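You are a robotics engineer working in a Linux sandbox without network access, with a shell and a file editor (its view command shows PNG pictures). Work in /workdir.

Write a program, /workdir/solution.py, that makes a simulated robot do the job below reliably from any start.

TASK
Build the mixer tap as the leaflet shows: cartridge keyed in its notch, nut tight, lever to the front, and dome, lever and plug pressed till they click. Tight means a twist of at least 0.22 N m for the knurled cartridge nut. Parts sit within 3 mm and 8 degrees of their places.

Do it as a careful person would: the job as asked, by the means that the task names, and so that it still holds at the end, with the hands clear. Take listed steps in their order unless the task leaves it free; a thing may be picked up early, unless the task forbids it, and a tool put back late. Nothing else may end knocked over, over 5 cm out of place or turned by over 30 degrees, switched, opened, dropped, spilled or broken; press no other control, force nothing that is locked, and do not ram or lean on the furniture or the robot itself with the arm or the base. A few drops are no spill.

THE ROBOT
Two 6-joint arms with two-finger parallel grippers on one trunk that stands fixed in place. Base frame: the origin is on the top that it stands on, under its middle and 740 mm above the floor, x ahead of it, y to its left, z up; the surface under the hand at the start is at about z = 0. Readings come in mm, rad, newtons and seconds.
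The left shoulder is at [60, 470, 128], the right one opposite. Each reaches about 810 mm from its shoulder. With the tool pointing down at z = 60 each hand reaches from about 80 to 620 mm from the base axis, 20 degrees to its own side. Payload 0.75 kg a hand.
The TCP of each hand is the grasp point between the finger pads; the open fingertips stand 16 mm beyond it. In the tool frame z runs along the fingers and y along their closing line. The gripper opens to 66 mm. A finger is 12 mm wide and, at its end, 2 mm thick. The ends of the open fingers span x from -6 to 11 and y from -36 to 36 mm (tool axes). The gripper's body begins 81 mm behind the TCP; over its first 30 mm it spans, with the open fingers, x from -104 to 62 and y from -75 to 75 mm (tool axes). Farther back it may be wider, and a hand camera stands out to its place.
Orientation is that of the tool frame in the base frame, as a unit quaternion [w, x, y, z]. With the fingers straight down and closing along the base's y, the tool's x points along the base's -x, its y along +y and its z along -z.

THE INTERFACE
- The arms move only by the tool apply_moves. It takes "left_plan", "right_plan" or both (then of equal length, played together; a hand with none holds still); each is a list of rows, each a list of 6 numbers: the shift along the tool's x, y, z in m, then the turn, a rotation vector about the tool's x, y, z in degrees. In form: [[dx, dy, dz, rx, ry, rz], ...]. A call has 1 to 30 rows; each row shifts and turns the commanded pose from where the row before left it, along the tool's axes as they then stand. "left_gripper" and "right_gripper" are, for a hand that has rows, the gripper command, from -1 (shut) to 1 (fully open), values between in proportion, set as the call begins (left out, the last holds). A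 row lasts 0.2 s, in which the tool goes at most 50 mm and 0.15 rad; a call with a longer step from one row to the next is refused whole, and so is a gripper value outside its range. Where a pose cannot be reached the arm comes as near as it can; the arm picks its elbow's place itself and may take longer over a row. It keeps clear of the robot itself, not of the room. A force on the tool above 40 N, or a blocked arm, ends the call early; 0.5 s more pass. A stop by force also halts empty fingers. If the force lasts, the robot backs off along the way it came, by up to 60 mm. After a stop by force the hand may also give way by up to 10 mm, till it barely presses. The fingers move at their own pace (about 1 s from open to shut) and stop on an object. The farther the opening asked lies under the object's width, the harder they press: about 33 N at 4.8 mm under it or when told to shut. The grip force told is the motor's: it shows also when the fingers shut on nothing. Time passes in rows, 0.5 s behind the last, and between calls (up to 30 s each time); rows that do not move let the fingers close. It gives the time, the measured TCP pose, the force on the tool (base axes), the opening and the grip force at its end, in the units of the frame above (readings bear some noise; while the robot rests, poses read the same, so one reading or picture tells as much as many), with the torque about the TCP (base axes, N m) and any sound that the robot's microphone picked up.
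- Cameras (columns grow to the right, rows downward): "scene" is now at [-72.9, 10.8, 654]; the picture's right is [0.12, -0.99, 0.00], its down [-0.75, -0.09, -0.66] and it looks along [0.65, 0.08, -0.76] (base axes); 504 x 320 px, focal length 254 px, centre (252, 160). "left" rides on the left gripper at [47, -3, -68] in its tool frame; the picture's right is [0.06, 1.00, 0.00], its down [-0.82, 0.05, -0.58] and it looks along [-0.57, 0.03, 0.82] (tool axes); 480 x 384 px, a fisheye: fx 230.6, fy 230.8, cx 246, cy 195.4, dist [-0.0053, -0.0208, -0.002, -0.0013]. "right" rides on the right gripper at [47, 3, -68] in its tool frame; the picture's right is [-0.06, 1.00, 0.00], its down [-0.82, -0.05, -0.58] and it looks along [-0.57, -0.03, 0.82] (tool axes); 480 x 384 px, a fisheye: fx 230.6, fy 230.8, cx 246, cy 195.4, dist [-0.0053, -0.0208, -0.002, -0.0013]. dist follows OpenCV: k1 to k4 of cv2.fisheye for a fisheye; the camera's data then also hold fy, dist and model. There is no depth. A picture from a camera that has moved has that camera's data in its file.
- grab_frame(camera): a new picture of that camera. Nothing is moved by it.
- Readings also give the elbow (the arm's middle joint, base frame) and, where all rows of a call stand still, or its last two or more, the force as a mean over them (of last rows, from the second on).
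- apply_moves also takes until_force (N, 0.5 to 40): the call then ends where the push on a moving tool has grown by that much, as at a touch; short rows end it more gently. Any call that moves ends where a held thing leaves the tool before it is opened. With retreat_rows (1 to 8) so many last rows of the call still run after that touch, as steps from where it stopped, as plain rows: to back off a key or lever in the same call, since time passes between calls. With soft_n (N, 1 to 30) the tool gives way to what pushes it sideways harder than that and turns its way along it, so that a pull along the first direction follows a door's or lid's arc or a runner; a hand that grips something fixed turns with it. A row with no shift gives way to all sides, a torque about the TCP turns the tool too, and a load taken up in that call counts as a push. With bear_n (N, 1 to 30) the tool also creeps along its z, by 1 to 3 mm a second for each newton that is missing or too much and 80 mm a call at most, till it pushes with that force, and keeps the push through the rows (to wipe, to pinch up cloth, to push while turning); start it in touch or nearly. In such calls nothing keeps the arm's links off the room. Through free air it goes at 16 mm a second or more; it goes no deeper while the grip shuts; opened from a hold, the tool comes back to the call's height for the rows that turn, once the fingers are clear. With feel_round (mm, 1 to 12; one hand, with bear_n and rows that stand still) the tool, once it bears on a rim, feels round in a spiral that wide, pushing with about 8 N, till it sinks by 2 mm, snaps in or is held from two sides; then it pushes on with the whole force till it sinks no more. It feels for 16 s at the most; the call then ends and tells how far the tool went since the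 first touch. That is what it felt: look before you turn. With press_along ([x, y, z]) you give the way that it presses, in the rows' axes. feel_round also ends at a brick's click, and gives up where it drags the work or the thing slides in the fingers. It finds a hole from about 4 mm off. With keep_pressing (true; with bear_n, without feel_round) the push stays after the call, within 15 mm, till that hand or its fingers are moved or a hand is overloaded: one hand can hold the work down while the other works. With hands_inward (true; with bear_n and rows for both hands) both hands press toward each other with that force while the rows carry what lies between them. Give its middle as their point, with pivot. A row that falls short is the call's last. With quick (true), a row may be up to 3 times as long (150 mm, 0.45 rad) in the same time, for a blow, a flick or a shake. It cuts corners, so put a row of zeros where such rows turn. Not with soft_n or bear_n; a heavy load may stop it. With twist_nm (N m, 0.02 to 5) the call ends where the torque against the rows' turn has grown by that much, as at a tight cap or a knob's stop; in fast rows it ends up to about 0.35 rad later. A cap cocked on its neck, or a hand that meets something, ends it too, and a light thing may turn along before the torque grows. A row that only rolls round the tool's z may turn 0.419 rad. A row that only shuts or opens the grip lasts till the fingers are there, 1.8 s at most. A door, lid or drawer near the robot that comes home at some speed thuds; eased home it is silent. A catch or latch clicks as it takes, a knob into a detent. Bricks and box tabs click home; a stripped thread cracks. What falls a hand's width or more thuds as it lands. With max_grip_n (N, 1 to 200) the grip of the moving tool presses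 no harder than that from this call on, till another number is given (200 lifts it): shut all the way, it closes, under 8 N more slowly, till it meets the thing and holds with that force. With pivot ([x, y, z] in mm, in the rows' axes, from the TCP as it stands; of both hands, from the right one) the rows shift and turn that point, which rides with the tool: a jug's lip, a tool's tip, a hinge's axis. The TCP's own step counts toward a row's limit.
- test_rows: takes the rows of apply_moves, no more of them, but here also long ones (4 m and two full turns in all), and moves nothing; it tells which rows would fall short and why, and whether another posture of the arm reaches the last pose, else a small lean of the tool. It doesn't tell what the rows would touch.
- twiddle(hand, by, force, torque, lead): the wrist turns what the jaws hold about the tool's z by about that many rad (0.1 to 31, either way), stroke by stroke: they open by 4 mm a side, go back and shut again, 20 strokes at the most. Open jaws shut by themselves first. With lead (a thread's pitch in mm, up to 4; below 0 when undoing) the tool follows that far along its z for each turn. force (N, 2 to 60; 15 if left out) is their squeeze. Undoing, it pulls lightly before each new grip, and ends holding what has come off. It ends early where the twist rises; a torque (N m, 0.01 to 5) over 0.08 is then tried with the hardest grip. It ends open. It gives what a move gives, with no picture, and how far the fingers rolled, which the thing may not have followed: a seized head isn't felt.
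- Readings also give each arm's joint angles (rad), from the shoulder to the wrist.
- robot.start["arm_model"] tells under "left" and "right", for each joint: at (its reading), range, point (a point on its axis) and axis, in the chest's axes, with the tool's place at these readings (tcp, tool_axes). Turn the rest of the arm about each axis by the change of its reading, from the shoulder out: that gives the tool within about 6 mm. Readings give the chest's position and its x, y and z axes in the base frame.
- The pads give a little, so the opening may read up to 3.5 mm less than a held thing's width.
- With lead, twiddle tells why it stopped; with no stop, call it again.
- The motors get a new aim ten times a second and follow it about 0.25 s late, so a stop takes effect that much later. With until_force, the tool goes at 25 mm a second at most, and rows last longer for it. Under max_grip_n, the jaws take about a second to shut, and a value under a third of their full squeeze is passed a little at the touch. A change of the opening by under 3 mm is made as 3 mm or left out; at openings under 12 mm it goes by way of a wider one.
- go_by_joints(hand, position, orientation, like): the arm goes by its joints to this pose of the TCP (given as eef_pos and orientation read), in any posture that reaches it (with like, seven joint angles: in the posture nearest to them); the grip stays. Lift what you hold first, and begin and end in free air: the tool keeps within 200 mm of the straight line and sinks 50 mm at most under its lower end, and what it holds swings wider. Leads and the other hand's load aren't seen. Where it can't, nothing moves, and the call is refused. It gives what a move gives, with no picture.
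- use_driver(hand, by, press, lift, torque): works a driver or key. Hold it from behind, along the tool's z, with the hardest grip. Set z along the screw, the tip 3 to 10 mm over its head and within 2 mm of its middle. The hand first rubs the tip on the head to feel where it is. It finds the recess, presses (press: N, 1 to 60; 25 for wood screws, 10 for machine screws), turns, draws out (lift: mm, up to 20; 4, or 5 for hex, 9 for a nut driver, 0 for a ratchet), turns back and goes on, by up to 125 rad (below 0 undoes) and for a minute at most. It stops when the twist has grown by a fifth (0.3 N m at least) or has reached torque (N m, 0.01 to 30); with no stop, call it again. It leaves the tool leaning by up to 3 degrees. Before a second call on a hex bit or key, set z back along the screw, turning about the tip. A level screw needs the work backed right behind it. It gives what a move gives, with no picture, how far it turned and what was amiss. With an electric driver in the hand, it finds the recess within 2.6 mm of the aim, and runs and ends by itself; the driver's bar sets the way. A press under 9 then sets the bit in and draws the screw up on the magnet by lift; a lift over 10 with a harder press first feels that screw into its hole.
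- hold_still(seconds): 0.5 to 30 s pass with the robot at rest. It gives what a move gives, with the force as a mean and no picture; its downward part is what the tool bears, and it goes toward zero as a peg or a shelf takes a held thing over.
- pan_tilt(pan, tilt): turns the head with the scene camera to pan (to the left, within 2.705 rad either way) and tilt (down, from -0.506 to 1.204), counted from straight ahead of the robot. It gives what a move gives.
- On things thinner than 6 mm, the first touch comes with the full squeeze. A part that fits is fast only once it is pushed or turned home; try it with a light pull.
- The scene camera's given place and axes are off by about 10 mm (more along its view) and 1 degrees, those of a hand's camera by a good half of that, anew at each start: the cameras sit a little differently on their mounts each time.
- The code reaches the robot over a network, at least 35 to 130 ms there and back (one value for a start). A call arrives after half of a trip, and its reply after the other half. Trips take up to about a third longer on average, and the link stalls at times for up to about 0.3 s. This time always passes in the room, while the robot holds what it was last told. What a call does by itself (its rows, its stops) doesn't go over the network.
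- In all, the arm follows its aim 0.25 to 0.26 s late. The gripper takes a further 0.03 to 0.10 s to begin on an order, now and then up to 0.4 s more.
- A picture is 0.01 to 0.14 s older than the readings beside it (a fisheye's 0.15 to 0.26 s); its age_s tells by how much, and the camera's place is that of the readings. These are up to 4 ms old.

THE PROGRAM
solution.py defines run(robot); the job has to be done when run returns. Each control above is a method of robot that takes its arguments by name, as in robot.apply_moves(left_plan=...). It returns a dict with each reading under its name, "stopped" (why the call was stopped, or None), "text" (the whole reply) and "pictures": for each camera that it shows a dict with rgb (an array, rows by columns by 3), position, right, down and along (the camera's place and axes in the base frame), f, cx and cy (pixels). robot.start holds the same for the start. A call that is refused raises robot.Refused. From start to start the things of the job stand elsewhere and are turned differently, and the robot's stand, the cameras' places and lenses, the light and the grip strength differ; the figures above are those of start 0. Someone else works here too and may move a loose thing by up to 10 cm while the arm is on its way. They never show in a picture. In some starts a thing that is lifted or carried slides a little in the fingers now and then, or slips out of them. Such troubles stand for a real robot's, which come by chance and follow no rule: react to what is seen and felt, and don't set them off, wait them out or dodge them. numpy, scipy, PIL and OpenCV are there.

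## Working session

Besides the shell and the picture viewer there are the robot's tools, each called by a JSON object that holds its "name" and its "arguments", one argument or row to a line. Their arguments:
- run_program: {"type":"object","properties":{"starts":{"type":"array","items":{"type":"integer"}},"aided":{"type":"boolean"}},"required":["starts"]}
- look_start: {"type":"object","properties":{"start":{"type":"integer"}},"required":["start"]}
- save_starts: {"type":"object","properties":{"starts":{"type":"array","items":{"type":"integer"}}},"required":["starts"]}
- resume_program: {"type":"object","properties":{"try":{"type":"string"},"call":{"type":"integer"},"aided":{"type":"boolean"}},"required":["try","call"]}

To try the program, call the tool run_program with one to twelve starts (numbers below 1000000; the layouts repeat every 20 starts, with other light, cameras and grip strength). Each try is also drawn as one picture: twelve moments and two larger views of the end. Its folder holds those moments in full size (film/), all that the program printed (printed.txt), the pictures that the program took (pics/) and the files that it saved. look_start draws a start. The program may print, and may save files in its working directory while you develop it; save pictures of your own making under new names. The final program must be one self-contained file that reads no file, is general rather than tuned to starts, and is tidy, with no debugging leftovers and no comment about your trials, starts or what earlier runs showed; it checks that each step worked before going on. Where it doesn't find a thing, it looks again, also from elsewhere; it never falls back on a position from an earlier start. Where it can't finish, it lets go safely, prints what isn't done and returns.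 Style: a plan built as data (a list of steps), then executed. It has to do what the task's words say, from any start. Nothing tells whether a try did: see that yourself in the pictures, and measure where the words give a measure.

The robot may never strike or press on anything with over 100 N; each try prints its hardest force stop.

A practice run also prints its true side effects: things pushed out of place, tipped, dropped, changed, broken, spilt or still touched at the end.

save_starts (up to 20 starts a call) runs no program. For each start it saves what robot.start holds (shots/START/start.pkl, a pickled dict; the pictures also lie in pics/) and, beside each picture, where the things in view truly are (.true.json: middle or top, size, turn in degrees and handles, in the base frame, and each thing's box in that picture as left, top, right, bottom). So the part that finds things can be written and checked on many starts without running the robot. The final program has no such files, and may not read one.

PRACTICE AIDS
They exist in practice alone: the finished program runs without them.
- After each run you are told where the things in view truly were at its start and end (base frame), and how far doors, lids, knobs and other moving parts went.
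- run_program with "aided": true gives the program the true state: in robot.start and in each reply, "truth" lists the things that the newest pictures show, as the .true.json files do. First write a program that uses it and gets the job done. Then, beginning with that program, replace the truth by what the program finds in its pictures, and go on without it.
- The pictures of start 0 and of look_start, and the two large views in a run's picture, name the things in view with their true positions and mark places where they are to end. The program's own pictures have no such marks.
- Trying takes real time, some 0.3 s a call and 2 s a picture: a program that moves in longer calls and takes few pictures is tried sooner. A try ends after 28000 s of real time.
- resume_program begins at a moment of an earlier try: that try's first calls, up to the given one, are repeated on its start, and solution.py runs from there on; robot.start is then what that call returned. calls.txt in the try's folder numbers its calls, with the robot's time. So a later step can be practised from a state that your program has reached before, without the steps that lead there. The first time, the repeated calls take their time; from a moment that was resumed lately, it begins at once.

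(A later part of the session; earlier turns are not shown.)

```bash
cd /workdir; ls; wc -l src/*; cat src/g_build.py
```

```text
dev
old
pics
runs
shots
solution.py
src
start0
   123 src/a_geom.py
   203 src/b_view.py
   333 src/c_arm.py
    58 src/d_parts.py
   343 src/e_kinds.py
   341 src/f_job.py
   548 src/g_build.py
     7 src/head.txt
  1956 total


# ------------------------------------------------------------------ the job

# grip: the radius at which the pads hold a part, and between which heights; side: how far
# round from the part's front the hand looks; lean: the best lean of the hand; yaws: how the
# part may be turned on the tap; way: the height of its underside where it first fits
# closely, and those through which it is lowered; seat: where it ends; top: the opening and
# the height at which the fingertips press on it; finish: what makes it fast.
Step = namedtuple("Step", "name grip sides lean yaws way seat top finish")
PLAN = [
    Step("black ring", (28.4, -1, 12), None, 15, None, (124, 119, 112, 98, 70, 48), 24, (48, 12), "slide"),
    Step("white ring", (28.4, -3.5, 6), None, 15, None, (124, 119, 112, 98, 70, 50), 36, (48, 6), "slide"),
    Step("spout", (28.6, 30, 50), (-125, -55, 55, 125), 15, (150, 165, 180, 195), (124, 119, 112, 98, 80, 60, 45), 42, (48, 50), "slide"),
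    Step("white ring", (28.4, -3.5, 6), None, 15, None, (124, 119, 112, 105, 99), 92, (48, 6), "slide"),
    Step("cartridge", (17, 23, 40), (180,), 15, (180,), (124, 119, 112, 104), 92, (14, 55), "seat"),
    Step("nut", (24.5, 4, 19), None, 10, None, (132, 127, 121), 116, None, "screw"),
    Step("dome", (29, 18, 36), None, 10, None, (135, 130, 122, 112, 104), 98.6, (32, 45.3), "click"),
    Step("lever", (20.7, 3, 24), (0, 180), 10, (180,), (162, 158, 155, 151), 148, (24, 24), "click"),
    Step("plug", (8.9, 7, 12.5), None, 10, None, (174.5, 172.5, 170.5), 166, (0, 14.6), "click"),
]
# Which way a fitted part is to point, and where the fingers go astride it (radius, height, width).
Aim = namedtuple("Aim", "name yaw radius height width")
AIMS = [Aim("spout", 270, 122, 62, 21), Aim("lever", 180, 72, 38, 15)]
# Where to try again around the axis when a part catches on a rim.
SHIFTS = np.vstack([np.zeros((2, 3)), 1.1 * heading(np.arange(0, 360, 90)), 1.9 * heading(np.arange(45, 360, 90))])[:, :2]
NUT_TWIST = 0.42
ATTEMPTS = 8


def awkwardness(step, hold):
    """The cost of holding a part from this side."""
    if step.sides is None:
        return 0
    side = np.degrees(np.arctan2(-hold[0, 1], hold[1, 1]))
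    return (2 if step.name == "spout" else 0.15) * np.abs(wrap(side - np.array(step.sides))).min()


def stand_off(step, part, hold):
    """How far the hand must draw back from a hold till its fingertips are clear of the part."""
    take = part.pose @ hold
    wall = carry(part.pose, drum(step.grip[0], 0, step.grip[2]))
    return ((wall - carry(take, [PADS[0], 0, 16])) @ (drawn_back(take, 1) - take)[:3, 3]).max()


def seated(step, part):
    return part.pose[2, 3] - step.seat < (4 if step.finish == "slide" else 3) and tilt_of(part.pose) < 6


class Job(Workbench):
    """Builds the tap, one step of the plan after the other."""

    def next_part(self, step):
        if not self.loose(step.name):
            raise Trouble(f"the {step.name} is nowhere to be seen")
        return min(self.loose(step.name), key=lambda part: np.hypot(*part.pose[:2, 3]))

    def on_tap(self, step, part):
        keyed = step.yaws is not None and len(step.yaws) == 1
        return np.linalg.norm(part.pose[:2, 3] - self.axis()) < 4 and step.seat - 4 < part.pose[2, 3] < step.way[1] + 1 \
            and tilt_of(part.pose) < 12 and not (keyed and abs(wrap(yaw_of(part.pose) - step.yaws[0])) > 15)

    def find_again(self, steps, last):
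        """After a mishap, find the parts for these steps. The first one, last seen at last,
        may be on the tap or lie anywhere, turned any way."""
        step, names, shape = steps[0], [step.name for step in steps], SHAPES[steps[0].name]
        for arm in self.arms:
            arm.doubt()
        views = self.survey(names)
        if len(self.loose(step.name)) == names.count(step.name):
            part = self.next_part(step)
            self.parts.remove(part)
            if self.study(step.name, part.middle()):
                return
        part = Part(step.name, upright(0, 0, step.seat))
        near = [view for view in views if view.registered and np.hypot(*view.camera[:2, 3]) < 220]
        on_tap = [part.middle() for yaw in step.yaws or (0,) if self.inspect(near, step, part, yaw)][:1]
        if np.hypot(*last[:2]) < 70:
            on_tap.append(np.r_[self.axis(), self.top() + shape.height / 2 - 5])
        if not any(self.study(step.name, place) for place in on_tap):
            views += self.tour(WIDE_SURVEY)
            any(self.study(step.name, place) for place in self.leads(views, step.name, last))

    # -- taking a part

    def room_to_take(self, step, part, hold):
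        """How far the hand stays from other things, from the part's own bars, and from the ground."""
        hand, take, solids = hand_points(opening_for(part.shape, hold)), part.pose @ hold, self.solids(part)
        closing = np.vstack([hand, hand_points(breadth(part.shape, hold))])
        gap = part.shape.bar_gap(carry(hold, closing))
        return (clearance(np.vstack([carry(drawn_back(take, by), hand) for by in (0, 15, 35, 55)]), solids),
                max(gap, 1) if part.shape.round and tilt_of(part.pose) > 48 else gap, headroom(carry(take, closing)))

    def cost_to_take(self, step, part, arm, hold):
        take = part.pose @ hold
        if not arm.reaches(take, drawn_back(take, max(stand_off(step, part, hold) + 20, 60))):
            return np.inf
        room, gap, above = self.room_to_take(step, part, hold)
        failures = sum(np.linalg.norm(difference(take, failed)) < 28 for failed in self.failed_holds)
        return 2 * max(10 - room, 0) + 3 * max(3 - gap, 0) + 15 * failures if min(room, gap, above) > 0.2 else np.inf

    def plan_grip(self, step, part):
        """Choose the arm, its hold on a standing part, and the part's yaw on the tap; or None."""
        options, (_, low, high) = [], step.grip
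        for arm, (yaw, lean) in product(self.arms, grid(np.arange(-175, 180, 10), np.arange(0, 36, 5))):
            hold = upright_hold(low, high, yaw, lean)
            take, outward = part.pose @ hold, self.outward(arm, self.axis())
            cost = 0.6 * abs(lean - step.lean) + awkwardness(step, hold) + 0.5 * max(155 - tilt_of(take), 0) \
                + 0.06 * abs(wrap(yaw_of(take) + 180 - self.outward(arm, take[:2, 3]))) + 0.4 * self.strain(arm, raised(take, 50))
            for end in step.yaws or [outward - yaw]:
                over = upright(*self.axis(), self.top() + 25, end) @ hold
                options.append((cost + 0.08 * abs(wrap(end + yaw - outward)) + 0.4 * self.strain(arm, over), arm, yaw, lean, end))
        least, best = np.inf, None
        for cost, arm, yaw, lean, end in sorted(options, key=BY_SCORE):
            if cost > least or tilt_of(part.pose) > 48:
                break
            hold = upright_hold(low, high, yaw, lean)
            short = np.clip(1.5 - self.room_to_take(step, part, hold)[2], 0, high - low - 4)
            hold = upright_hold(low + short, high, yaw, lean)
            put = upright(*self.axis(), self.top(), end) @ hold
            if arm.reaches(put, raised(put, 25)):
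                cost += self.cost_to_take(step, part, arm, hold) + short
                if cost < least:
                    least, best = cost, (arm, hold, end)
        if best:  #dev
            self.note("plan", step.name, best[0].side, "cost", round(least), "room", np.array(self.room_to_take(step, part, best[1])), "side", round(wrap(yaw_of(best[1]) + 180)), "end", round(best[2]), "hand yaw", round(wrap(yaw_of(part.pose @ best[1]) + 180)), "lean", round(180 - tilt_of(best[1])))  #dev
        return best

    def approach(self, step, part, arm, hold):
        """Bring the open hand over a part and look at it. Gives the sight."""
        stops = [drawn_back(part.pose @ hold, stand_off(step, part, hold) + extra) for extra in (40, 30, 20)]
        arm.set_grip(opening_for(part.shape, hold))
        self.travel(arm, next((stop for stop in stops if arm.solve(stop) is not None), stops[-1]))
        return self.spot(arm, part, 12)

    def take(self, step, part, arm, hold, level=True):
        """Pick up the part under the hand; with level, bring it upright as it rises."""
        depth = stand_off(step, part, hold)
        self.failed_holds.append(part.pose @ hold)
        arm.go(drawn_back(part.pose @ hold, depth + 12))
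        self.spot(arm, part, 6)
        arm.go(drawn_back(part.pose @ hold, depth + 5), within=1.5)
        if not arm.go(part.pose @ hold, within=1.3):
            raise Trouble(f"the fingers met something beside the {step.name}")
        self.spot(arm, part, 4)
        if np.linalg.norm(difference(part.pose @ hold, arm.tool())[:3]) > 2:
            arm.go(part.pose @ hold, within=1.3)
        self.note("   at", difference(part.pose @ hold, arm.tool()))  #dev
        arm.set_grip(0)
        self.note("   shut", arm.width, arm.reply[arm.side + "_grip_force"], difference(part.pose @ hold, arm.tool()))  #dev
        arm.load, part.in_hand = part, inverse(arm.tool()) @ part.pose
        self.check_hold(arm)
        if abs(arm.width - breadth(part.shape, hold)) > 4.5:
            raise Trouble(f"the {step.name} was not gripped across its middle")
        for lift in (10, 15, 15, 15) if step.name == "spout" else (12, 20):
            target = raised(part.pose, lift)
            if level:
                target = upright(*target[:3, 3], yaw_of(target))
            if not arm.go(target @ inverse(part.in_hand), free=False):
                raise Trouble(f"the {step.name} could not be lifted")
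            self.check_hold(arm)
        self.failed_holds.pop()

    def let_go(self, arm, rise):
        """Open the hand a little and draw it back."""
        part, arm.load, arm.lost, width = arm.load, None, False, arm.width
        if part is not None:
            width = max(width, breadth(part.shape, inverse(part.in_hand)) - 2)
            part.pose, part.in_hand = arm.tool() @ part.in_hand, None
        arm.set_grip(min(width + 14, OPEN))
        while rise > 5 and arm.solve(drawn_back(arm.tool(), rise)) is None:
            rise -= 5
        arm.go(drawn_back(arm.tool(), rise))

    # -- setting a part down

    def plan_place(self, arm, part, hold, turn):
        """The tool's pose that sets a part, so held and turned, on a free spot; or None."""
        hand = carry(hold, hand_points(min(breadth(part.shape, hold) + 12, OPEN)))
        own, solids, options = np.vstack(part.shape.hulls), self.solids(part), []
        for yaw in range(0, 360, 30):
            start = upright(0, 0, 0, yaw) @ pose(turn=turn) @ pose(-part.shape.middle)
            start = raised(start, BOARD_TOP - carry(start, own)[:, 2].min())
            for x, y in grid(np.arange(-30, 151, 30), span(240, 30)):
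                short = max(0.5 - headroom(carry(start, hand) + [x, y, 0]), 0)
                if short > 3:
                    continue
                where = pose((x, y, short)) @ start
                room = min(clearance(carry(where, own[::3]), solids), clearance(carry(where, hand), solids) + 12, 30)
                # The next hold comes from the part's top, which is best turned to the robot.
                cost = 0.03 * np.hypot(*(where - part.pose)[:2, 3]) + 8 * where[0, 2] + 5 * short - room \
                    + 0.05 * abs(wrap(yaw_of(where @ hold) + 180 - self.outward(arm, where[:3, 3])))
                options += [(cost, where @ hold)] * int(room > 14)
        targets = (target for _, target in sorted(options, key=BY_SCORE))
        return next((target for target in targets if arm.reaches(target, drawn_back(target, 50))), None)

    def put_down(self, arm):
        """Set what the hand holds on a free spot of the board, as upright as can be."""
        part = arm.load
        for _ in range(3):
            hold = inverse(part.in_hand)
            targets = (self.plan_place(arm, part, hold, turn) for _, turn in rests(part.shape, hold))
            target = next((target for target in targets if target is not None), None)
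            if target is None:
                raise Trouble(f"there is no place to set the {part.name} down")
            self.note("   put down", part.name, (target @ part.in_hand)[:3, 3], "tilt", round(tilt_of(target @ part.in_hand)), "lean", round(180 - tilt_of(target)))  #dev
            self.travel(arm, raised(target, 20))
            self.check_hold(arm)
            if np.linalg.norm(rotation_vector((hold @ part.in_hand)[:3, :3])) < 5:
                break
        carried = np.vstack([hand_points(arm.width) + [0, 0, 0.5], *part.hulls(part.in_hand)])
        arm.go(raised(target, 3 - headroom(carry(target, carried))))
        arm.go(raised(arm.tool(), -3), free=False)
        self.let_go(arm, 50)

    def turn_up(self, step, part):
        """Take a part that lies badly and set it down better. Gives it as it is then found."""
        options, least, best = [], np.inf, None
        for hold in all_holds(part.shape):
            take = part.pose @ hold
            if tilt_of(take) > 122:
                short = np.clip(1 - headroom(carry(take, hand_points(breadth(part.shape, hold)))), 0, 3)
                cost = 0.8 * (180 - tilt_of(take)) + 40 * abs(take[2, 1]) + 0.3 * awkwardness(step, hold) \
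                    + 0.5 * abs(carry(hold, PADS)[2] - part.shape.height / 2) + 2 * short
                hold = inverse(part.pose) @ drawn_back(take, short)
                options += [(cost + extra, arm, hold, turn) for extra, turn in rests(part.shape, hold) for arm in self.arms]
        for cost, arm, hold, turn in sorted(options, key=BY_SCORE):
            if cost > least:
                break
            cost += 0.4 * self.strain(arm, part.pose @ hold) + self.cost_to_take(step, part, arm, hold)
            if cost < least - 3 and self.plan_place(arm, part, hold, turn) is not None:
                least, best = cost, (arm, hold)
        if best is None:
            raise Trouble(f"there is no way to take the {step.name}")
        self.note("turn up", step.name, best[0].side, "cost", round(least), "tilt", round(tilt_of(part.pose)), "lean", round(180 - tilt_of(part.pose @ best[1])), "room", np.array(self.room_to_take(step, part, best[1])))  #dev
        self.approach(step, part, *best)
        self.take(step, part, *best, level=False)
        self.put_down(best[0])
        self.parts.remove(part)
        if not self.study(step.name, part.middle()):
            raise Trouble(f"the {step.name} has rolled away")
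        return self.parts[-1]

    def fetch(self, step, part):
        """Get a part into a hand, upright. Gives the part, the arm, and the part's yaw on the tap."""
        sights = []
        for _ in range(6):
            plan = self.plan_grip(step, part)
            if plan is None:
                part, sights = self.turn_up(step, part), []
                continue
            (arm, hold, end), yaw = plan, yaw_of(part.pose)
            sights += self.approach(step, part, arm, hold)
            seen = find_key(sights, part.shape, part.pose) if step.name == "cartridge" else part.pose
            self.note("   key", round(wrap(yaw_of(seen) - yaw)), self.robot.true(part.name, seen))  #dev
            if abs(wrap(yaw_of(seen) - yaw)) < 14:
                self.take(step, part, arm, hold)
                return part, arm, end
            part.pose = seen
        raise Trouble(f"the {step.name} does not come to stand")

    def clear_hands(self):
        """After a mishap: put down what is still held and take both hands home."""
        for arm in self.arms:
            part = arm.load
            if part is not None and not arm.lost and arm.width > breadth(part.shape, inverse(part.in_hand)) / 2:
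                part.pose = arm.tool() @ part.in_hand
                over_tap = np.hypot(*part.pose[:2, 3]) < 5 and part.pose[2, 3] < self.top() + 2
                if not over_tap and headroom(np.vstack(part.hulls())) > 12:
                    with suppress(Trouble):
                        self.put_down(arm)
            arm.set_grip(arm.width, max_grip_n=200)
            if arm.load is not None:
                self.let_go(arm, 40)
        for arm in sorted(self.arms, key=lambda arm: abs(arm.tool()[1, 3])):
            self.route(arm, self.home(arm))
            arm.anchor()

    # -- putting it on

    def aim(self, arm, z, yaw, shift=(0, 0)):
        return upright(*(self.axis() + shift), z, yaw) @ inverse(arm.load.in_hand)

    def height(self, arm):
        return (arm.tool() @ arm.load.in_hand)[2, 3]

    def check_fit(self, step, arm):
        """Look at the held part and the tap. A part that is some way on can't be far off the axis."""
        self.find_axis(self.check_hold(arm))
        part, off = arm.load, arm.load.pose[:2, 3] - self.axis()
        if part.pose[2, 3] < step.way[0] - 6:
            part.pose = pose((*(min(1 - np.linalg.norm(off), 0) * unit(off)), 0)) @ part.pose
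            part.in_hand = inverse(arm.tool()) @ part.pose

    def lower(self, step, arm, end, shift):
        """Lower the held part along its way. Tells whether it got through."""
        start, drift = self.height(arm), arm.drift.copy()
        for z in step.way[1:]:
            for _ in range(3):
                before = self.height(arm)
                if before < z + 2:
                    break
                went = arm.go(self.aim(arm, z, end, shift))
                self.state(arm, f"down {z}")  #dev
                if not went or self.height(arm) > max(before - 1, z + 2):
                    arm.drift = drift * went
                    return step.finish == "slide" and self.height(arm) < step.way[-1] + 8
            if start > z == step.way[2]:
                self.check_fit(step, arm)
        return True

    def thread(self, step, arm, end):
        """Line the held part up with the tap and lower it, anew wherever it catches."""
        ledge = step.way[0]
        for shift in SHIFTS:
            arm.go(self.aim(arm, ledge + 11, end, shift))
            arm.go(self.aim(arm, ledge + 6, end, shift))
            self.check_fit(step, arm)
            arm.go(self.aim(arm, ledge + 3, end, shift), within=1.2)
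            self.state(arm, "over")  #dev
            if self.lower(step, arm, end, shift):
                return
            ledge = self.height(arm)
        raise Trouble(f"the {step.name} does not go on")

    def state(self, arm, what):  #dev
        where = arm.tool() @ arm.load.in_hand  #dev
        self.note("   ", what, where[:3, 3] - [*self.axis(), 0], "tilt", round(tilt_of(where), 1), "yaw", round(yaw_of(where), 1), "F", arm.force, "w", arm.width)  #dev

    def put_on(self, step, part, arm, end):
        self.snaps_before = self.snaps()
        self.travel(arm, self.aim(arm, self.top() + 22, end))
        self.check_fit(step, arm)
        if self.top() > step.way[0] + 10:
            arm.go(self.aim(arm, self.top() + 4, end))
        self.thread(step, arm, end)
        if step.finish == "click":
            for force in (0, 4, 8, 12, 15):
                z = self.height(arm)
                if self.clicked() or not arm.push(self.aim(arm, z - 2, end), force, np.r_[self.axis(), z]):
                    break
                self.state(arm, f"push {force}")  #dev
            arm.go(arm.tool(), free=False)
        self.let_go(arm, max(self.top() + 20 - arm.tool()[2, 3], 28))
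        self.check_place(arm, step, part)

    def check_place(self, arm, step, part):
        """Look whether a part is on the tap: from where the hand is, and in doubt from all round."""
        def shown_by(views):
            return self.inspect(views, step, part, yaw) and self.on_tap(step, part)

        yaw = yaw_of(part.pose)
        if not shown_by([self.look(arm, "check " + step.name)]) and not shown_by(self.look_round(part)):
            raise Trouble(f"the {step.name} is not on the tap")

    # -- making it fast

    def clicked(self):
        return self.snaps() > self.snaps_before

    def press(self, step, part, forces):
        """Press a part down with the fingertips, ever harder, till it is home."""
        (width, top), options = step.top, []
        low = max(part.pose[2, 3] + top, 50)
        high = max(low, self.top()) + 22
        for arm, lean in product(self.arms, (5, 10, 15, 20, 25)):
            hold = hand_pose((0, 0, 0), self.outward(arm, self.axis()), lean) @ pose((-9, 0, -16))
            over = pose((*self.axis(), high + 3)) @ hold
            if arm.reaches(over):
                options.append((lean + self.strain(arm, over) + 0.02 * np.linalg.norm(arm.tool()[:3, 3] - over[:3, 3]), arm, hold))
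        _, arm, hold = min(options, key=BY_SCORE)

        def tips_at(z):
            return pose((*self.axis(), z)) @ hold

        def tips():
            return (arm.tool() @ inverse(hold))[2, 3]

        self.travel(arm, tips_at(high))
        self.find_axis(self.look(arm, "press " + step.name))
        arm.set_grip(width)
        arm.go(tips_at(low + 9))
        arm.go(tips_at(low + 4), within=1.2)
        for force in forces:
            z, snaps = tips(), self.snaps()
            went = arm.push(tips_at(max(z - 2, 50)), force, np.r_[self.axis(), z])
            self.note("   press", force, (arm.tool() @ inverse(hold))[:3, 3] - [*self.axis(), top], arm.force, arm.width)  #dev
            down = tips() < step.seat + top + 1.3 and z - tips() < 0.4
            if not went or self.snaps() > snaps or down and (step.finish != "click" or self.clicked()):
                break
        felt = tips() - top
        arm.go(tips_at(tips() + 8), free=False)
        self.let_go(arm, max(high - arm.tool()[2, 3], 15))
        self.check_place(arm, step, part)
        part.pose[2, 3] = min(part.pose[2, 3], max(felt, step.seat))

    def slide(self, step, part):
        if not seated(step, part):
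            self.press(step, part, (0, 2, 4, 4, 6, 6, 6, 6))

    def seat(self, step, part):
        self.press(step, part, (0, 0, 4, 8, 12, 15, 18, 21, 24, 27, 30, 33, 36))

    def click(self, step, part):
        if not self.clicked() or part.pose[2, 3] > step.seat + 3:
            self.press(step, part, (0, 0, 4, 8, 12, 16, 20, 24, 28, 32, 36, 42))
        if not self.clicked():
            raise Stuck(f"the {step.name} has not clicked")

    def screw(self, step, part):
        """Turn the nut down stroke by stroke with the wrist's roll, then tighten it."""
        def around(arm, z):
            return hand_pose((*self.axis(), z + 19), self.outward(arm, self.axis()), 0)

        def roll(angle, **options):
            return arm.play([np.r_[arm.command[:5], clockwise * angle]], rests=2, **options)

        arm = min(self.arms, key=lambda arm: self.strain(arm, around(arm, 150)) - 0.05 * self.outward(arm, self.axis()))
        arm.set_grip(62)
        self.travel(arm, around(arm, self.top() - 7))
        self.find_axis(self.look(arm, "screw"))
        clockwise, tight = -np.sign(arm.chain(arm.joints)[1][5, 5]), False
        for stroke in range(7):
            z = max(part.pose[2, 3] - stroke, step.seat)
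            arm.go(around(arm, z + 5) if stroke == 0 else hand_pose((*self.axis(), z + 24), yaw_of(arm.tool()) + 180, 0))
            roll(-2.8)
            arm.go(hand_pose((*self.axis(), z + 19), yaw_of(arm.tool()) + 180, 0), within=1.2)
            arm.set_grip(0, max_grip_n=20)
            arm.push(raised(arm.tool(), -1), 1.5, arm.tool()[:3, 3])
            loose = all(roll(angle, twist_nm=0.3) for angle in (-1.4, 0, 1.4, 2.7))
            self.note("   stroke", stroke, arm.side, loose, round(arm.joints[5], 2), arm.width, arm.force, arm.reply[arm.side + "_torque"], arm.tool()[:3, 3], self.robot.true("nut", part.pose))  #dev
            for _ in range(0 if loose else 10):
                roll(clockwise * arm.command[5] + 0.02)
                self.note("   tighten", round(arm.command[5] - arm.joints[5], 3), round(arm.joints[5], 3), arm.reply[arm.side + "_torque"])  #dev
                tight = abs(arm.reply[arm.side + "_torque"][2]) > NUT_TWIST
                if tight:
                    break
            arm.set_grip(62, max_grip_n=200)
            if tight:
                break
        self.let_go(arm, 35)
        self.check_place(arm, step, part)
        if not tight:
            raise Stuck("the nut does not come tight")

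    def attempt(self, step, anew):
        """One go at a step; with anew, a part that is already on the tap is put on afresh."""
        part = self.next_part(step)
        if anew or not self.on_tap(step, part):
            part, arm, end = self.fetch(step, part)
            self.put_on(step, part, arm, end)
        getattr(self, step.finish)(step, part)
        if not seated(step, part):
            if not self.inspect(self.look_round(part), step, part, yaw_of(part.pose)) or not seated(step, part):
                raise Stuck(f"the {step.name} does not sit in its place")
        part.pose, part.fitted = upright(*self.axis(), step.seat, yaw_of(part.pose)), True
        self.guide = part if step.name in ("cartridge", "lever") else self.guide

    def fit(self, steps):
        """Carry out the first of these steps, trying again after a mishap."""
        step, stuck, self.snaps_before, self.failed_holds = steps[0], 0, self.snaps(), []
        for attempt in range(ATTEMPTS):
            try:
                if attempt:
                    last = self.next_part(step).middle() if self.loose(step.name) else np.zeros(3)
                    self.clear_hands()
                    self.find_again(steps, last)
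                    save(self, f"found{attempt}_{len(steps)}")  #dev
                return self.attempt(step, anew=stuck > 0 and stuck % 2 == 0)
            except (Trouble, self.robot.Refused) as trouble:
                stuck += isinstance(trouble, Stuck)
                print(f"{step.name}: {trouble}")
                self.note("TROUBLE", step.name, trouble)  #dev
        raise Trouble(f"the {step.name} could not be fitted")

    # -- pointing the spout and the lever

    def swivel(self, aim):
        """Swing a fitted part round with the fingers astride its tube or handle."""
        part = next(part for part in self.parts if part.name == aim.name)
        hand, solids = hand_points(aim.width + 30), self.solids(part)

        def astride(yaw, lean):
            return upright(*self.axis(), part.pose[2, 3], yaw) @ hand_pose((aim.radius, 0, aim.height), 180, lean)

        def reach(arm, lean, yaw):
            for end in np.r_[np.arange(yaw, aim.yaw, 5 if yaw < aim.yaw else -5), aim.yaw]:
                joints = arm.solve(astride(end, lean))
                if joints is None or joints[4] < 0.55 or arm.solve(raised(astride(end, lean), 55)) is None \
                        or clearance(carry(astride(end, lean), hand), solids) < 8:
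                    break
                yaw = end
            return yaw

        for _ in range(5):
            yaw = yaw_of(part.pose) % 360
            _, arm, lean = min([(abs(reach(arm, lean, yaw) - aim.yaw) + 0.2 * abs(lean - 15)
                                 + 0.1 * self.strain(arm, astride(yaw, lean)), arm, lean)
                                for arm, lean in product(self.arms, (5, 10, 15, 20, 25))], key=BY_SCORE)
            end = reach(arm, lean, yaw)
            self.note("swivel", part.name, arm.side, lean, yaw, end)  #dev
            arm.set_grip(aim.width + 30)
            self.travel(arm, raised(astride(yaw, lean), 55))
            if abs(wrap(self.check_turn(arm, part) - aim.yaw)) < 3:
                return
            yaw = yaw_of(part.pose) % 360
            arm.go(astride(yaw, lean))
            arm.set_grip(aim.width + 9)
            path = [arm.solve(astride(turn, lean), arm.joints[5]) for turn in np.linspace(yaw, end, int(abs(end - yaw) / 4) + 2)[1:]]
            arm.follow([joints for joints in path if joints is not None], free=False)
            arm.go(astride(end, lean), free=False)
            arm.set_grip(aim.width + 2)
            self.note("   swept", arm.force, arm.width, difference(arm.tool(), astride(end, lean)))  #dev
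            arm.set_grip(aim.width + 30)
            part.pose = upright(*part.pose[:3, 3], end)
            arm.go(raised(arm.tool(), 50))
            if abs(wrap(self.check_turn(arm, part) - aim.yaw)) < 3:
                return
        raise Trouble(f"the {aim.name} does not point the right way")

    def check_turn(self, arm, part):
        """Look which way a fitted spout or lever points."""
        turns = part.pose @ np.array([upright(0, 0, 0, yaw) for yaw in span(16, 1)])
        find = track(self.sight(self.look(arm, "turn " + part.name), part), part.shape, part.pose, turns,
                     np.diag([0.7, 0.7, 0.7, 0.5, 0.5, 4]) ** 2)
        self.note("   turn", part.name, round(yaw_of(find.pose), 1), round(find.hits), round(find.share, 2), round(find.merit, 2), self.robot.true(part.name, find.pose))  #dev
        part.pose = upright(*part.pose[:3, 3], yaw_of(find.pose))
        return yaw_of(part.pose)


def run(robot):
    robot = Spy(robot)  #dev
    job, steps = Job(robot), list(PLAN)
    try:
        job.survey([step.name for step in steps], job.calibrate())
        while steps:
            save(job, f"step{len(PLAN) - len(steps)}")  #dev
            job.fit(steps)
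            steps.pop(0)
        save(job, "swivel")  #dev
        for aim in AIMS:
            job.swivel(aim)
    except (Trouble, robot.Refused) as trouble:
        print(f"Stopped: {trouble}. Not done:", ", ".join([step.name for step in steps] + ["pointing the spout"]))
    try:
        job.clear_hands()
    except (Trouble, robot.Refused) as trouble:
        print(f"The hands could not be taken clear: {trouble}")
```

```bash
cd /workdir; cat src/f_job.py; cat src/head.txt
```

```text
# ------------------------------------------------------------------ room to move

WOOD = grid(np.arange(-60.0, 180, 20), span(280, 20), [BOARD_TOP])
WOOD = WOOD[(WOOD[:, 0] > 60) | (np.abs(WOOD[:, 1]) > 75)]
# Solids are upright boxes with round corners: (x, y, half depth, half width, radius, bottom, top).
# The fixed ones: plate, its guides, ring stands, pegs, and the laundry beyond the board's ends.
FIXTURES = np.array([
    [0, 0, 55, 65, 0, 0, PLATE_TOP], *([x, y, 19, 19.5, 0, 0, 21] for x in (-44.5, 44.5) for y in (-54.5, 54.5)),
    *([x, y, 0, 0, radius, 0, top] for x, y in ((-30, 135), (-30, 230), (55, 190)) for radius, top in ((24, 20), (18, 26))),
    [145, 104, 0, 0, 21, 0, 57], [145, -65, 0, 0, 6, 0, 34], [145, -65, 0, 0, 15, 0, 18],
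    [100, 470, 100, 60, 60, 0, 130], [118, -460, 185, 140, 0, 0, 38]])
STRIPE = grid([-57, -46], [-53, 53], [PLATE_TOP - 2, PLATE_TOP + 1])
# Ways in which a thing may shift between the pads, in the tool frame.
PADS = np.array([3.4, 0, 9])
SLIPS = np.array([pose(PADS + [x, 0, z], (0, pitch, 0)) @ pose(-PADS)
                  for x, z, pitch in grid(span(8, 2), span(12, 2), span(24, 6))])
TILES = grid(np.arange(-64.0, 200, 64), span(320, 64), [BOARD_TOP, 20])
SURVEY = [((-10, 190, 220), 0, 0), ((110, 190, 200), 0, 5), ((80, 230, 200), -70, 0), ((70, 90, 200), -50, 10),
          ((-20, 70, 210), -30, 5)]
WIDE_SURVEY = [((-80, 260, 210), -10, -10), ((30, 330, 230), 20, 0), ((150, 280, 210), -40, 0), ((110, 30, 230), 0, -5),
               ((-70, 60, 230), -60, -10), ((-190, 90, 210), -20, -5), ((-170, 240, 210), -40, -10)]


def hand_points(width):
    """Points on the outside of a hand, in its tool frame."""
    rings = [(16, -5, 10, 3), (4, -11, 14, 11), (-8, -15, 17, 16), (-20, -18, 19, 20), (-34, -25, 25, 25),
             (-48, -31, 31, 30), (-60, -25, 22, 28)]
    fingers = np.vstack([grid(np.linspace(back, front, 4), [0, thick], [z]) for z, back, front, thick in rings])
    return np.vstack(finger_points(fingers, width) + [
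        grid([-24, -2, 20], span(78, 13), [-70, -98]), grid([38, 50, 63], [-11, 0, 11], [-66, -90]),
        grid([-120, -102, -84, -65, -42], [-26, 0, 26], [-88, -135]), grid([-42, 0, 42], [-42, 0, 42], [-150, -200])])


def clearance(points, solids):
    """How far points stay from solids and from the leaflet."""
    aside = np.linalg.norm(np.maximum(np.abs(points[:, None, :2] - solids[:, :2]) - solids[:, 2:4], 0), axis=-1)
    x, _, z = points.T[..., None]
    gaps = np.maximum(aside - solids[:, 4], np.maximum(solids[:, 5] - z, z - solids[:, 6]))
    return min(gaps.min(), (212 + 0.42 * z - x).min())


def hold_at(height, depth, yaw, lean):
    """The tool's pose in the frame of a part that it holds at a height on its axis, with
    the fingertips depth beyond the axis."""
    return hand_pose((0, 0, height), yaw, lean) @ pose((-PADS[0], 0, depth - 16))


def upright_hold(low, high, yaw, lean):
    """A hold between two heights. The fingers toe in, so they bear near their tips."""
    slant = np.radians(lean)
    tips = low + 7 * abs(np.sin(slant))
    bearing = min(max(tips, 0) + 7, (max(tips, 0) + high) / 2)
    return hold_at(bearing, (bearing - tips) / np.cos(slant), yaw, lean)


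def all_holds(shape):
    """Holds across a part's wall from any direction, and by the rims of its two ends."""
    _, low, high = max(shape.walls)
    for height, yaw, lean in grid(np.linspace(low, high, 7)[1::2], np.arange(-175, 180, 10), np.arange(-175, 180, 10)):
        yield hold_at(height, min(7, shape.radius / 2), yaw, lean)
    for yaw, roll, lean in grid(np.arange(0, 360, 15), [-90, 90], span(30, 15)) if shape.height < OPEN - 10 else ():
        rim = upright(*shape.middle, yaw) @ pose((shape.radius - 3, 0, 0), (0, -90, 0))
        yield rim @ upright(0, 0, 0, roll) @ pose(turn=(0, lean, 0)) @ pose((-PADS[0], 0, -10))


def breadth(shape, hold):
    """How wide a part is between the pads."""
    return shape.height if abs(hold[2, 1]) > 0.7 else 2 * max(shape.walls)[0]


def opening_for(shape, hold):
    return min(breadth(shape, hold) + 22, OPEN)


def rests(shape, hold):
    """Ways to set a held part down: standing, on its side, upside down. Gives for each its
    cost and the part's orientation. It may be left a little tilted, to spare the hand's lean."""
    along, ways = hold[:3, 2], []
    side = unit(along * [shape.round, 1, 0])
    for rank, (down, slack) in enumerate(((shape.down, shape.safe_tilt), (side, 8), (UP, shape.safe_tilt))):
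        lean = angle_between(down, along)
        for tilt in np.linspace(0, slack, 4):
            if lean - tilt < 62 and (tilt == 0 or lean - tilt > 25) and abs(down @ hold[:3, 1]) < 0.85:
                tilted = turned_towards(down, along, tilt) @ down
                ways.append((150 * rank + lean - tilt + 35 * (tilt / slack) ** 2,
                             turned_towards(tilted, -UP, angle_between(tilted, -UP))))
    return sorted(ways, key=BY_SCORE)


class Workbench:
    """Both arms and what they know of the things on the board."""

    def __init__(self, robot):
        self.robot = robot
        self.arms = [Arm(robot, side) for side in ("left", "right")]
        self.parts = [Part("body", upright(0, 0, PLATE_TOP), fitted=True)]
        self.guide, self.snaps_before, self.failed_holds = self.parts[0], 0, []

    def note(self, *words):  #dev
        self.robot.log(*words)  #dev

    def axis(self):
        """Where the tap's axis stands, by the part on which the next one is centred."""
        return carry(self.guide.pose, [0, 0, self.guide.shape.height])[:2]

    def top(self):
        """The height of the tap's axis so far."""
        return max(part.pose[2, 3] + part.shape.height for part in self.parts if part.fitted)

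    def snaps(self):
        return sum(arm.snaps for arm in self.arms)

    def solids(self, but=None):
        return np.vstack([FIXTURES] + [part.solids() for part in self.parts if part is not but])

    # -- getting about

    def home(self, arm, out=330):
        return hand_pose((-40, out if arm.side == "left" else -out, 260), 0, 0)

    def travel(self, arm, target):
        """Send the other arm home, then go over everything to target."""
        for other in self.arms:
            if other is not arm and np.linalg.norm(other.tool()[:3, 3] - self.home(other)[:3, 3]) > 30:
                self.route(other, self.home(other))
                other.anchor()
        self.route(arm, target)

    def route(self, arm, target):
        start, points, solids = arm.tool(), hand_points(arm.width), self.solids(arm.load)
        if arm.load is not None:
            points = np.vstack([points] + [hull[::2] for hull in arm.load.hulls(arm.load.in_hand)])

        def lifted(T, height):
            while height > T[2, 3] and arm.solve(raised(T, height - T[2, 3])) is None:
                height -= 10
            return raised(T, max(height - T[2, 3], 0))

        def gap(a, b):
            swept = np.vstack([carry(arm.tool(joints), points) for joints in np.linspace(a, b, 14)])
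            return min(clearance(swept, solids), headroom(swept))

        if arm.solve(target) is None:
            raise Trouble("a pose is out of reach")
        ways, lowest = [], max(start[2, 3], target[2, 3], 70)
        for detour, height in product(([], [arm.solve(self.home(arm, 200))]), np.arange(lowest, max(lowest + 1, 300), 20)):
            first, last = lifted(start, height), lifted(target, height)
            rise = arm.line_to(first) if first[2, 3] > start[2, 3] + 3 else []
            corners = [(rise or [arm.joints])[-1], *detour, arm.solve(last)]
            ways.append((min(map(gap, corners, corners[1:])), rise + corners[1:], last))
            if ways[-1][0] > 14:
                break
        room, path, last = max(ways, key=BY_SCORE)
        self.note("route", arm.side, target[:3, 3], "room", round(room), "top", round(last[2, 3]))  #dev
        if not arm.follow(path) or last[2, 3] > target[2, 3] + 1 and not arm.go(target):
            raise Trouble(f"the {arm.side} arm was stopped on its way")

    def strain(self, arm, tool):
        """How far a pose stretches the arm beyond comfort."""
        wrist = carry(inverse(arm.from_base) @ tool, [0, 0, -200])
        return max(np.linalg.norm(wrist - arm.pivots[1]) - 545, 0)

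    def outward(self, arm, place):
        """The bearing of a place from the arm's shoulder."""
        x, y = place[:2] - carry(arm.from_base, arm.pivots[1])[:2]
        return np.degrees(np.arctan2(y, x))

    # -- looking

    def look(self, arm, tag=""):
        """A picture whose camera pose is checked against the board."""
        view = arm.snap()
        before = view.camera  #dev
        if arm.load is not None:
            arm.load.pose = arm.tool() @ arm.load.in_hand
        view.registered = arm.register(view, board_outline(view.camera[:3, 3]),
                                       [hull for part in self.parts for hull in part.hulls()])
        view.balance(WOOD, view.without([hull for part in self.parts for hull in part.hulls()]))
        if arm.load is not None:
            arm.load.pose = arm.tool() @ arm.load.in_hand
        k = self.robot.keep(tag, view=view, side=arm.side, tool=arm.tool(), width=arm.width, parts=[(p.name, p.pose) for p in self.parts])  #dev
        self.note("look", k, tag, view.registered and (round(view.fit_info.hits), round(float(view.fit_info.share), 2)), difference(view.camera, before))  #dev
        return view

    def sight(self, view, part):
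        near = [other for other in self.parts if other is not part and np.linalg.norm(other.pose[:3, 3] - part.pose[:3, 3]) < 250]
        return [Sight(view, view.clear, near)]

    def calibrate(self):
        """Find the board, and where each hand and its camera truly are. Gives the views."""
        board = find_board(View(self.robot.start["pictures"]["scene"]))
        for pan, tilt in ((0.0, 0.9), (0.25, 0.8), (-0.25, 0.8)):
            if board is None:
                self.robot.pan_tilt(pan=pan, tilt=tilt)
                board = find_board(View(self.robot.grab_frame(camera="scene")["pictures"]["scene"]))
        if board is None:
            raise Trouble("the board with the tap body is not in sight")
        views = []
        for arm in self.arms:
            arm.from_base = inverse(board)
            arm.find_mount([(self.robot.start["pictures"][arm.side], OPEN)])
            views.append(self.look(arm, "start"))
            arm.anchor()
        for arm in self.arms:
            arm.follow([arm.solve(self.home(arm))])
        return views

    def look_from(self, arm, target):
        """A list with the view from target or from above it; empty where neither can be had."""
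        for extra in range(0, 120, 20):
            above = raised(target, extra)
            if arm.reaches(above) and clearance(carry(above, hand_points(OPEN)), self.solids()) > 20:
                if arm.width < OPEN - 3:
                    arm.set_grip(OPEN)
                self.travel(arm, above)
                return [self.look(arm, "survey")]
        return []

    def tour(self, stops):
        """Views of the board from these stops of the left hand and their mirror images."""
        return [view for (arm, way), (place, yaw, lean) in product(zip(self.arms, (1, -1)), stops)
                for view in self.look_from(arm, hand_pose(np.multiply(place, [1, way, 1]), yaw * way, lean))]

    def unexplained(self, views):
        """Sights of all that is not a known part."""
        hulls = [STRIPE] + [hull for part in self.parts for hull in part.hulls()]
        return [Sight(view, view.without(hulls), []) for view in views if view.registered]

    def loose(self, name):
        return [part for part in self.parts if part.name == name and not part.fitted]

    def fits_in(self, name, where):
        """Whether no known part is already there."""
        shape = SHAPES[name]
        waist = carry(where, drum(shape.radius - 1.5, 0.4 * shape.height, 0.55 * shape.height))
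        return all(np.linalg.norm(part.middle() - carry(where, shape.middle)) > min(part.shape.height, shape.height) / 2 + 1
                   and part.shape.holds(carry(inverse(part.pose), waist)).mean() < 0.3 for part in self.parts)

    def survey(self, names, views=()):
        """Find those of the named parts that stand on the board. Gives the views."""
        views = [*views, *self.tour(SURVEY)]
        self.parts = [part for part in self.parts if part.fitted]
        sights = self.unexplained(views)
        finds = [(find, name) for name in set(names) for find in search_upright(sights, SHAPES[name], TILES)]
        for find, name in sorted(finds, key=lambda entry: -entry[0].merit):
            room = min(np.linalg.norm((part.pose - find.pose)[:2, 3]) - part.shape.radius for part in self.parts)
            if find.merit > 0.42 and len(self.loose(name)) < names.count(name) and room > SHAPES[name].radius - 6:
                self.parts.append(Part(name, find.pose))
                self.note("found", name, find.pose[:3, 3], "yaw", round(yaw_of(find.pose)), "tilt", round(tilt_of(find.pose), 1), round(find.merit, 2))  #dev
        return views

    def leads(self, views, name, last):
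        """Places where these views suggest a part that was last seen at last."""
        shape, sights, finds, given = SHAPES[name], self.unexplained(views), [], []
        places = grid(np.arange(-310, 290, 6 * shape.pace), span(400, 6 * shape.pace), [0])
        places[:, 2] = ground_at(places) + shape.radius / 2 + shape.height / 4 + 6
        merits = detail_at(sights, shape, places) * np.exp(-np.linalg.norm((places - last)[:, :2], axis=1) / 300)
        for rank, k in enumerate(np.argsort(-merits)[:120]):
            finds += [find for find in search_tumbled(sights, shape, places[k], 2)[:1] if self.fits_in(name, find.pose)]
            finds.sort(key=BY_SCORE)
            self.note("   lead", places[k], round(merits[k], 3), *[(round(float(f.merit), 2), carry(f.pose, shape.middle), round(tilt_of(f.pose))) for f in finds[-1:]])  #dev
            if finds and finds[-1].merit > max(0.5 - 0.008 * rank, 0.28) and len(given) < 10:
                lead = carry(finds.pop().pose, shape.middle)
                if all(np.linalg.norm(lead - other) > 12 for other in given):
                    given.append(lead)
                    yield lead

    def look_round(self, part):
        """Close views of a part's place from three sides."""
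        views, middle = [], part.middle()
        arm = min(self.arms, key=lambda arm: np.linalg.norm(middle - carry(arm.from_base, arm.pivots[1])))
        for yaw in self.outward(arm, middle) + np.array([-65, 0, 65, 35, -35, -100, 100]):
            if len(views) < 3:
                views += self.look_from(arm, hand_pose(middle, yaw, 12) @ pose((26, 0, -73 - part.shape.radius)))
        return views

    def study(self, name, middle):
        """Look at a place closely. Tells whether the named part is there."""
        part = Part(name, pose(middle - SHAPES[name].middle))
        views = self.look_round(part)
        sights = [sight for view in views for sight in self.sight(view, part)]
        count = 150 if part.shape.radius < 10 else 8  # only a close fit tells a small part's poses apart
        finds = search_tumbled(sights, part.shape, middle, count)
        if finds and np.linalg.norm(carry(finds[0].pose, part.shape.middle) - middle) > 3 * part.shape.pace - 4:
            finds += search_tumbled(sights, part.shape, carry(finds[0].pose, part.shape.middle), count)
        for find in sorted(finds, key=BY_SCORE, reverse=True)[:1]:
            self.note("   study", name, len(views), carry(find.pose, part.shape.middle), "tilt", round(tilt_of(find.pose)), np.array([(f.merit, tilt_of(f.pose)) for f in finds[:5]]).ravel(), self.robot.true(name, find.pose))  #dev
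            if find.merit > 0.42 and self.fits_in(name, find.pose):
                part.pose = find.pose if part.shape.bars else min(find.pose @ np.array(part.shape.flips), key=tilt_of)
                self.parts.append(part)
                return True
        return False

    def spot(self, arm, part, reach):
        """Look at a loose part and correct its pose. Gives the sight."""
        sights = self.sight(self.look(arm, "spot " + part.name), part)
        tilt = 3 if not part.shape.round or tilt_of(part.pose) > 4 else 0.5
        find = track(sights, part.shape, part.pose, shifted(part.pose, grid(span(reach, 2), span(reach, 2), [0])),
                     np.diag([3, 3, 1, tilt, tilt, 4]) ** 2)
        self.note("   spot", find.pose[:3, 3], difference(find.pose, part.pose), round(find.hits), round(find.share, 2), round(find.merit, 2), self.robot.true(part.name, find.pose))  #dev
        if find.merit < 0.38:
            raise Trouble(f"the {part.name} is no longer where it was")
        part.pose = find.pose
        return sights

    def check_hold(self, arm):
        """Look how the part sits in the hand. Gives the view."""
        part, view = arm.load, self.look(arm, "hold " + arm.load.name)
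        axes = np.kron(np.eye(2), arm.tool()[:3, :3])
        find = track(self.sight(view, part), part.shape, part.pose, arm.tool() @ SLIPS @ part.in_hand,
                     axes @ np.diag([2.0, 1, 2, 1.5, 4, 2]) ** 2 @ axes.T)
        self.note("   hold", arm.width, axes.T @ difference(find.pose, part.pose), round(find.hits), round(find.share, 2), round(find.merit, 2), "tilt", round(tilt_of(find.pose), 1), self.robot.true(part.name, find.pose))  #dev
        if arm.width < breadth(part.shape, inverse(part.in_hand)) / 2 or find.merit < 0.3:
            raise Trouble(f"the {part.name} is not in the hand as it should be")
        if find.hits > 0.6 * part.shape.radius:
            part.pose, part.in_hand = find.pose, inverse(arm.tool()) @ find.pose
        return view

    def find_axis(self, view):
        where, fit = refit(self.sight(view, self.guide), self.guide.shape, self.guide.pose,
                           np.diag([0.8, 0.8, 0.8, 0.05, 0.05, 0.5]) ** 2, (5, 3, 2, 2))
        self.note("   axis", self.guide.name, where[:3, 3], round(fit.hits), round(fit.share, 2))  #dev
        if fit.hits > 12 and fit.share > 0.35:
            self.guide.pose = where

    def inspect(self, views, step, part, yaw):
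        """Look how far down the tap a part has gone. Tells whether it is seen there."""
        if not views:
            return False
        finds = []
        for z in np.arange(step.seat, step.way[0] + 16, 12):
            part.pose = upright(*self.axis(), z, yaw)
            sights = [sight for view in views for sight in self.sight(view, part)]
            finds.append(track(sights, part.shape, part.pose, shifted(part.pose, grid([0], [0], span(6, 1.5))),
                               np.diag([0.6, 0.6, 1.5, 1.5, 1.5, 4]) ** 2))
        find = max(finds, key=BY_SCORE)
        self.note("   inspect", part.name, find.pose[:3, 3], "tilt", round(tilt_of(find.pose), 1), "yaw", round(yaw_of(find.pose), 1), round(find.hits), round(find.share, 2), np.array([f.merit for f in finds]), self.robot.true(part.name, find.pose))  #dev
        part.pose = find.pose
        return find.merit > 0.43 and find.pose[2, 3] > step.seat - (2 if len(views) > 1 else 4)
"""Builds the mixer tap on its board with two soft arms and their hand cameras.

The board is found in the scene picture. Every picture of a hand's camera is fitted to the
board's edges, which tells where that hand truly is; parts are found by fitting their
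outlines. PLAN lists the parts in the leaflet's order. Each is taken, lined up with the tap's
axis, lowered, made fast and looked at again; after a mishap the board is surveyed anew.
"""
```

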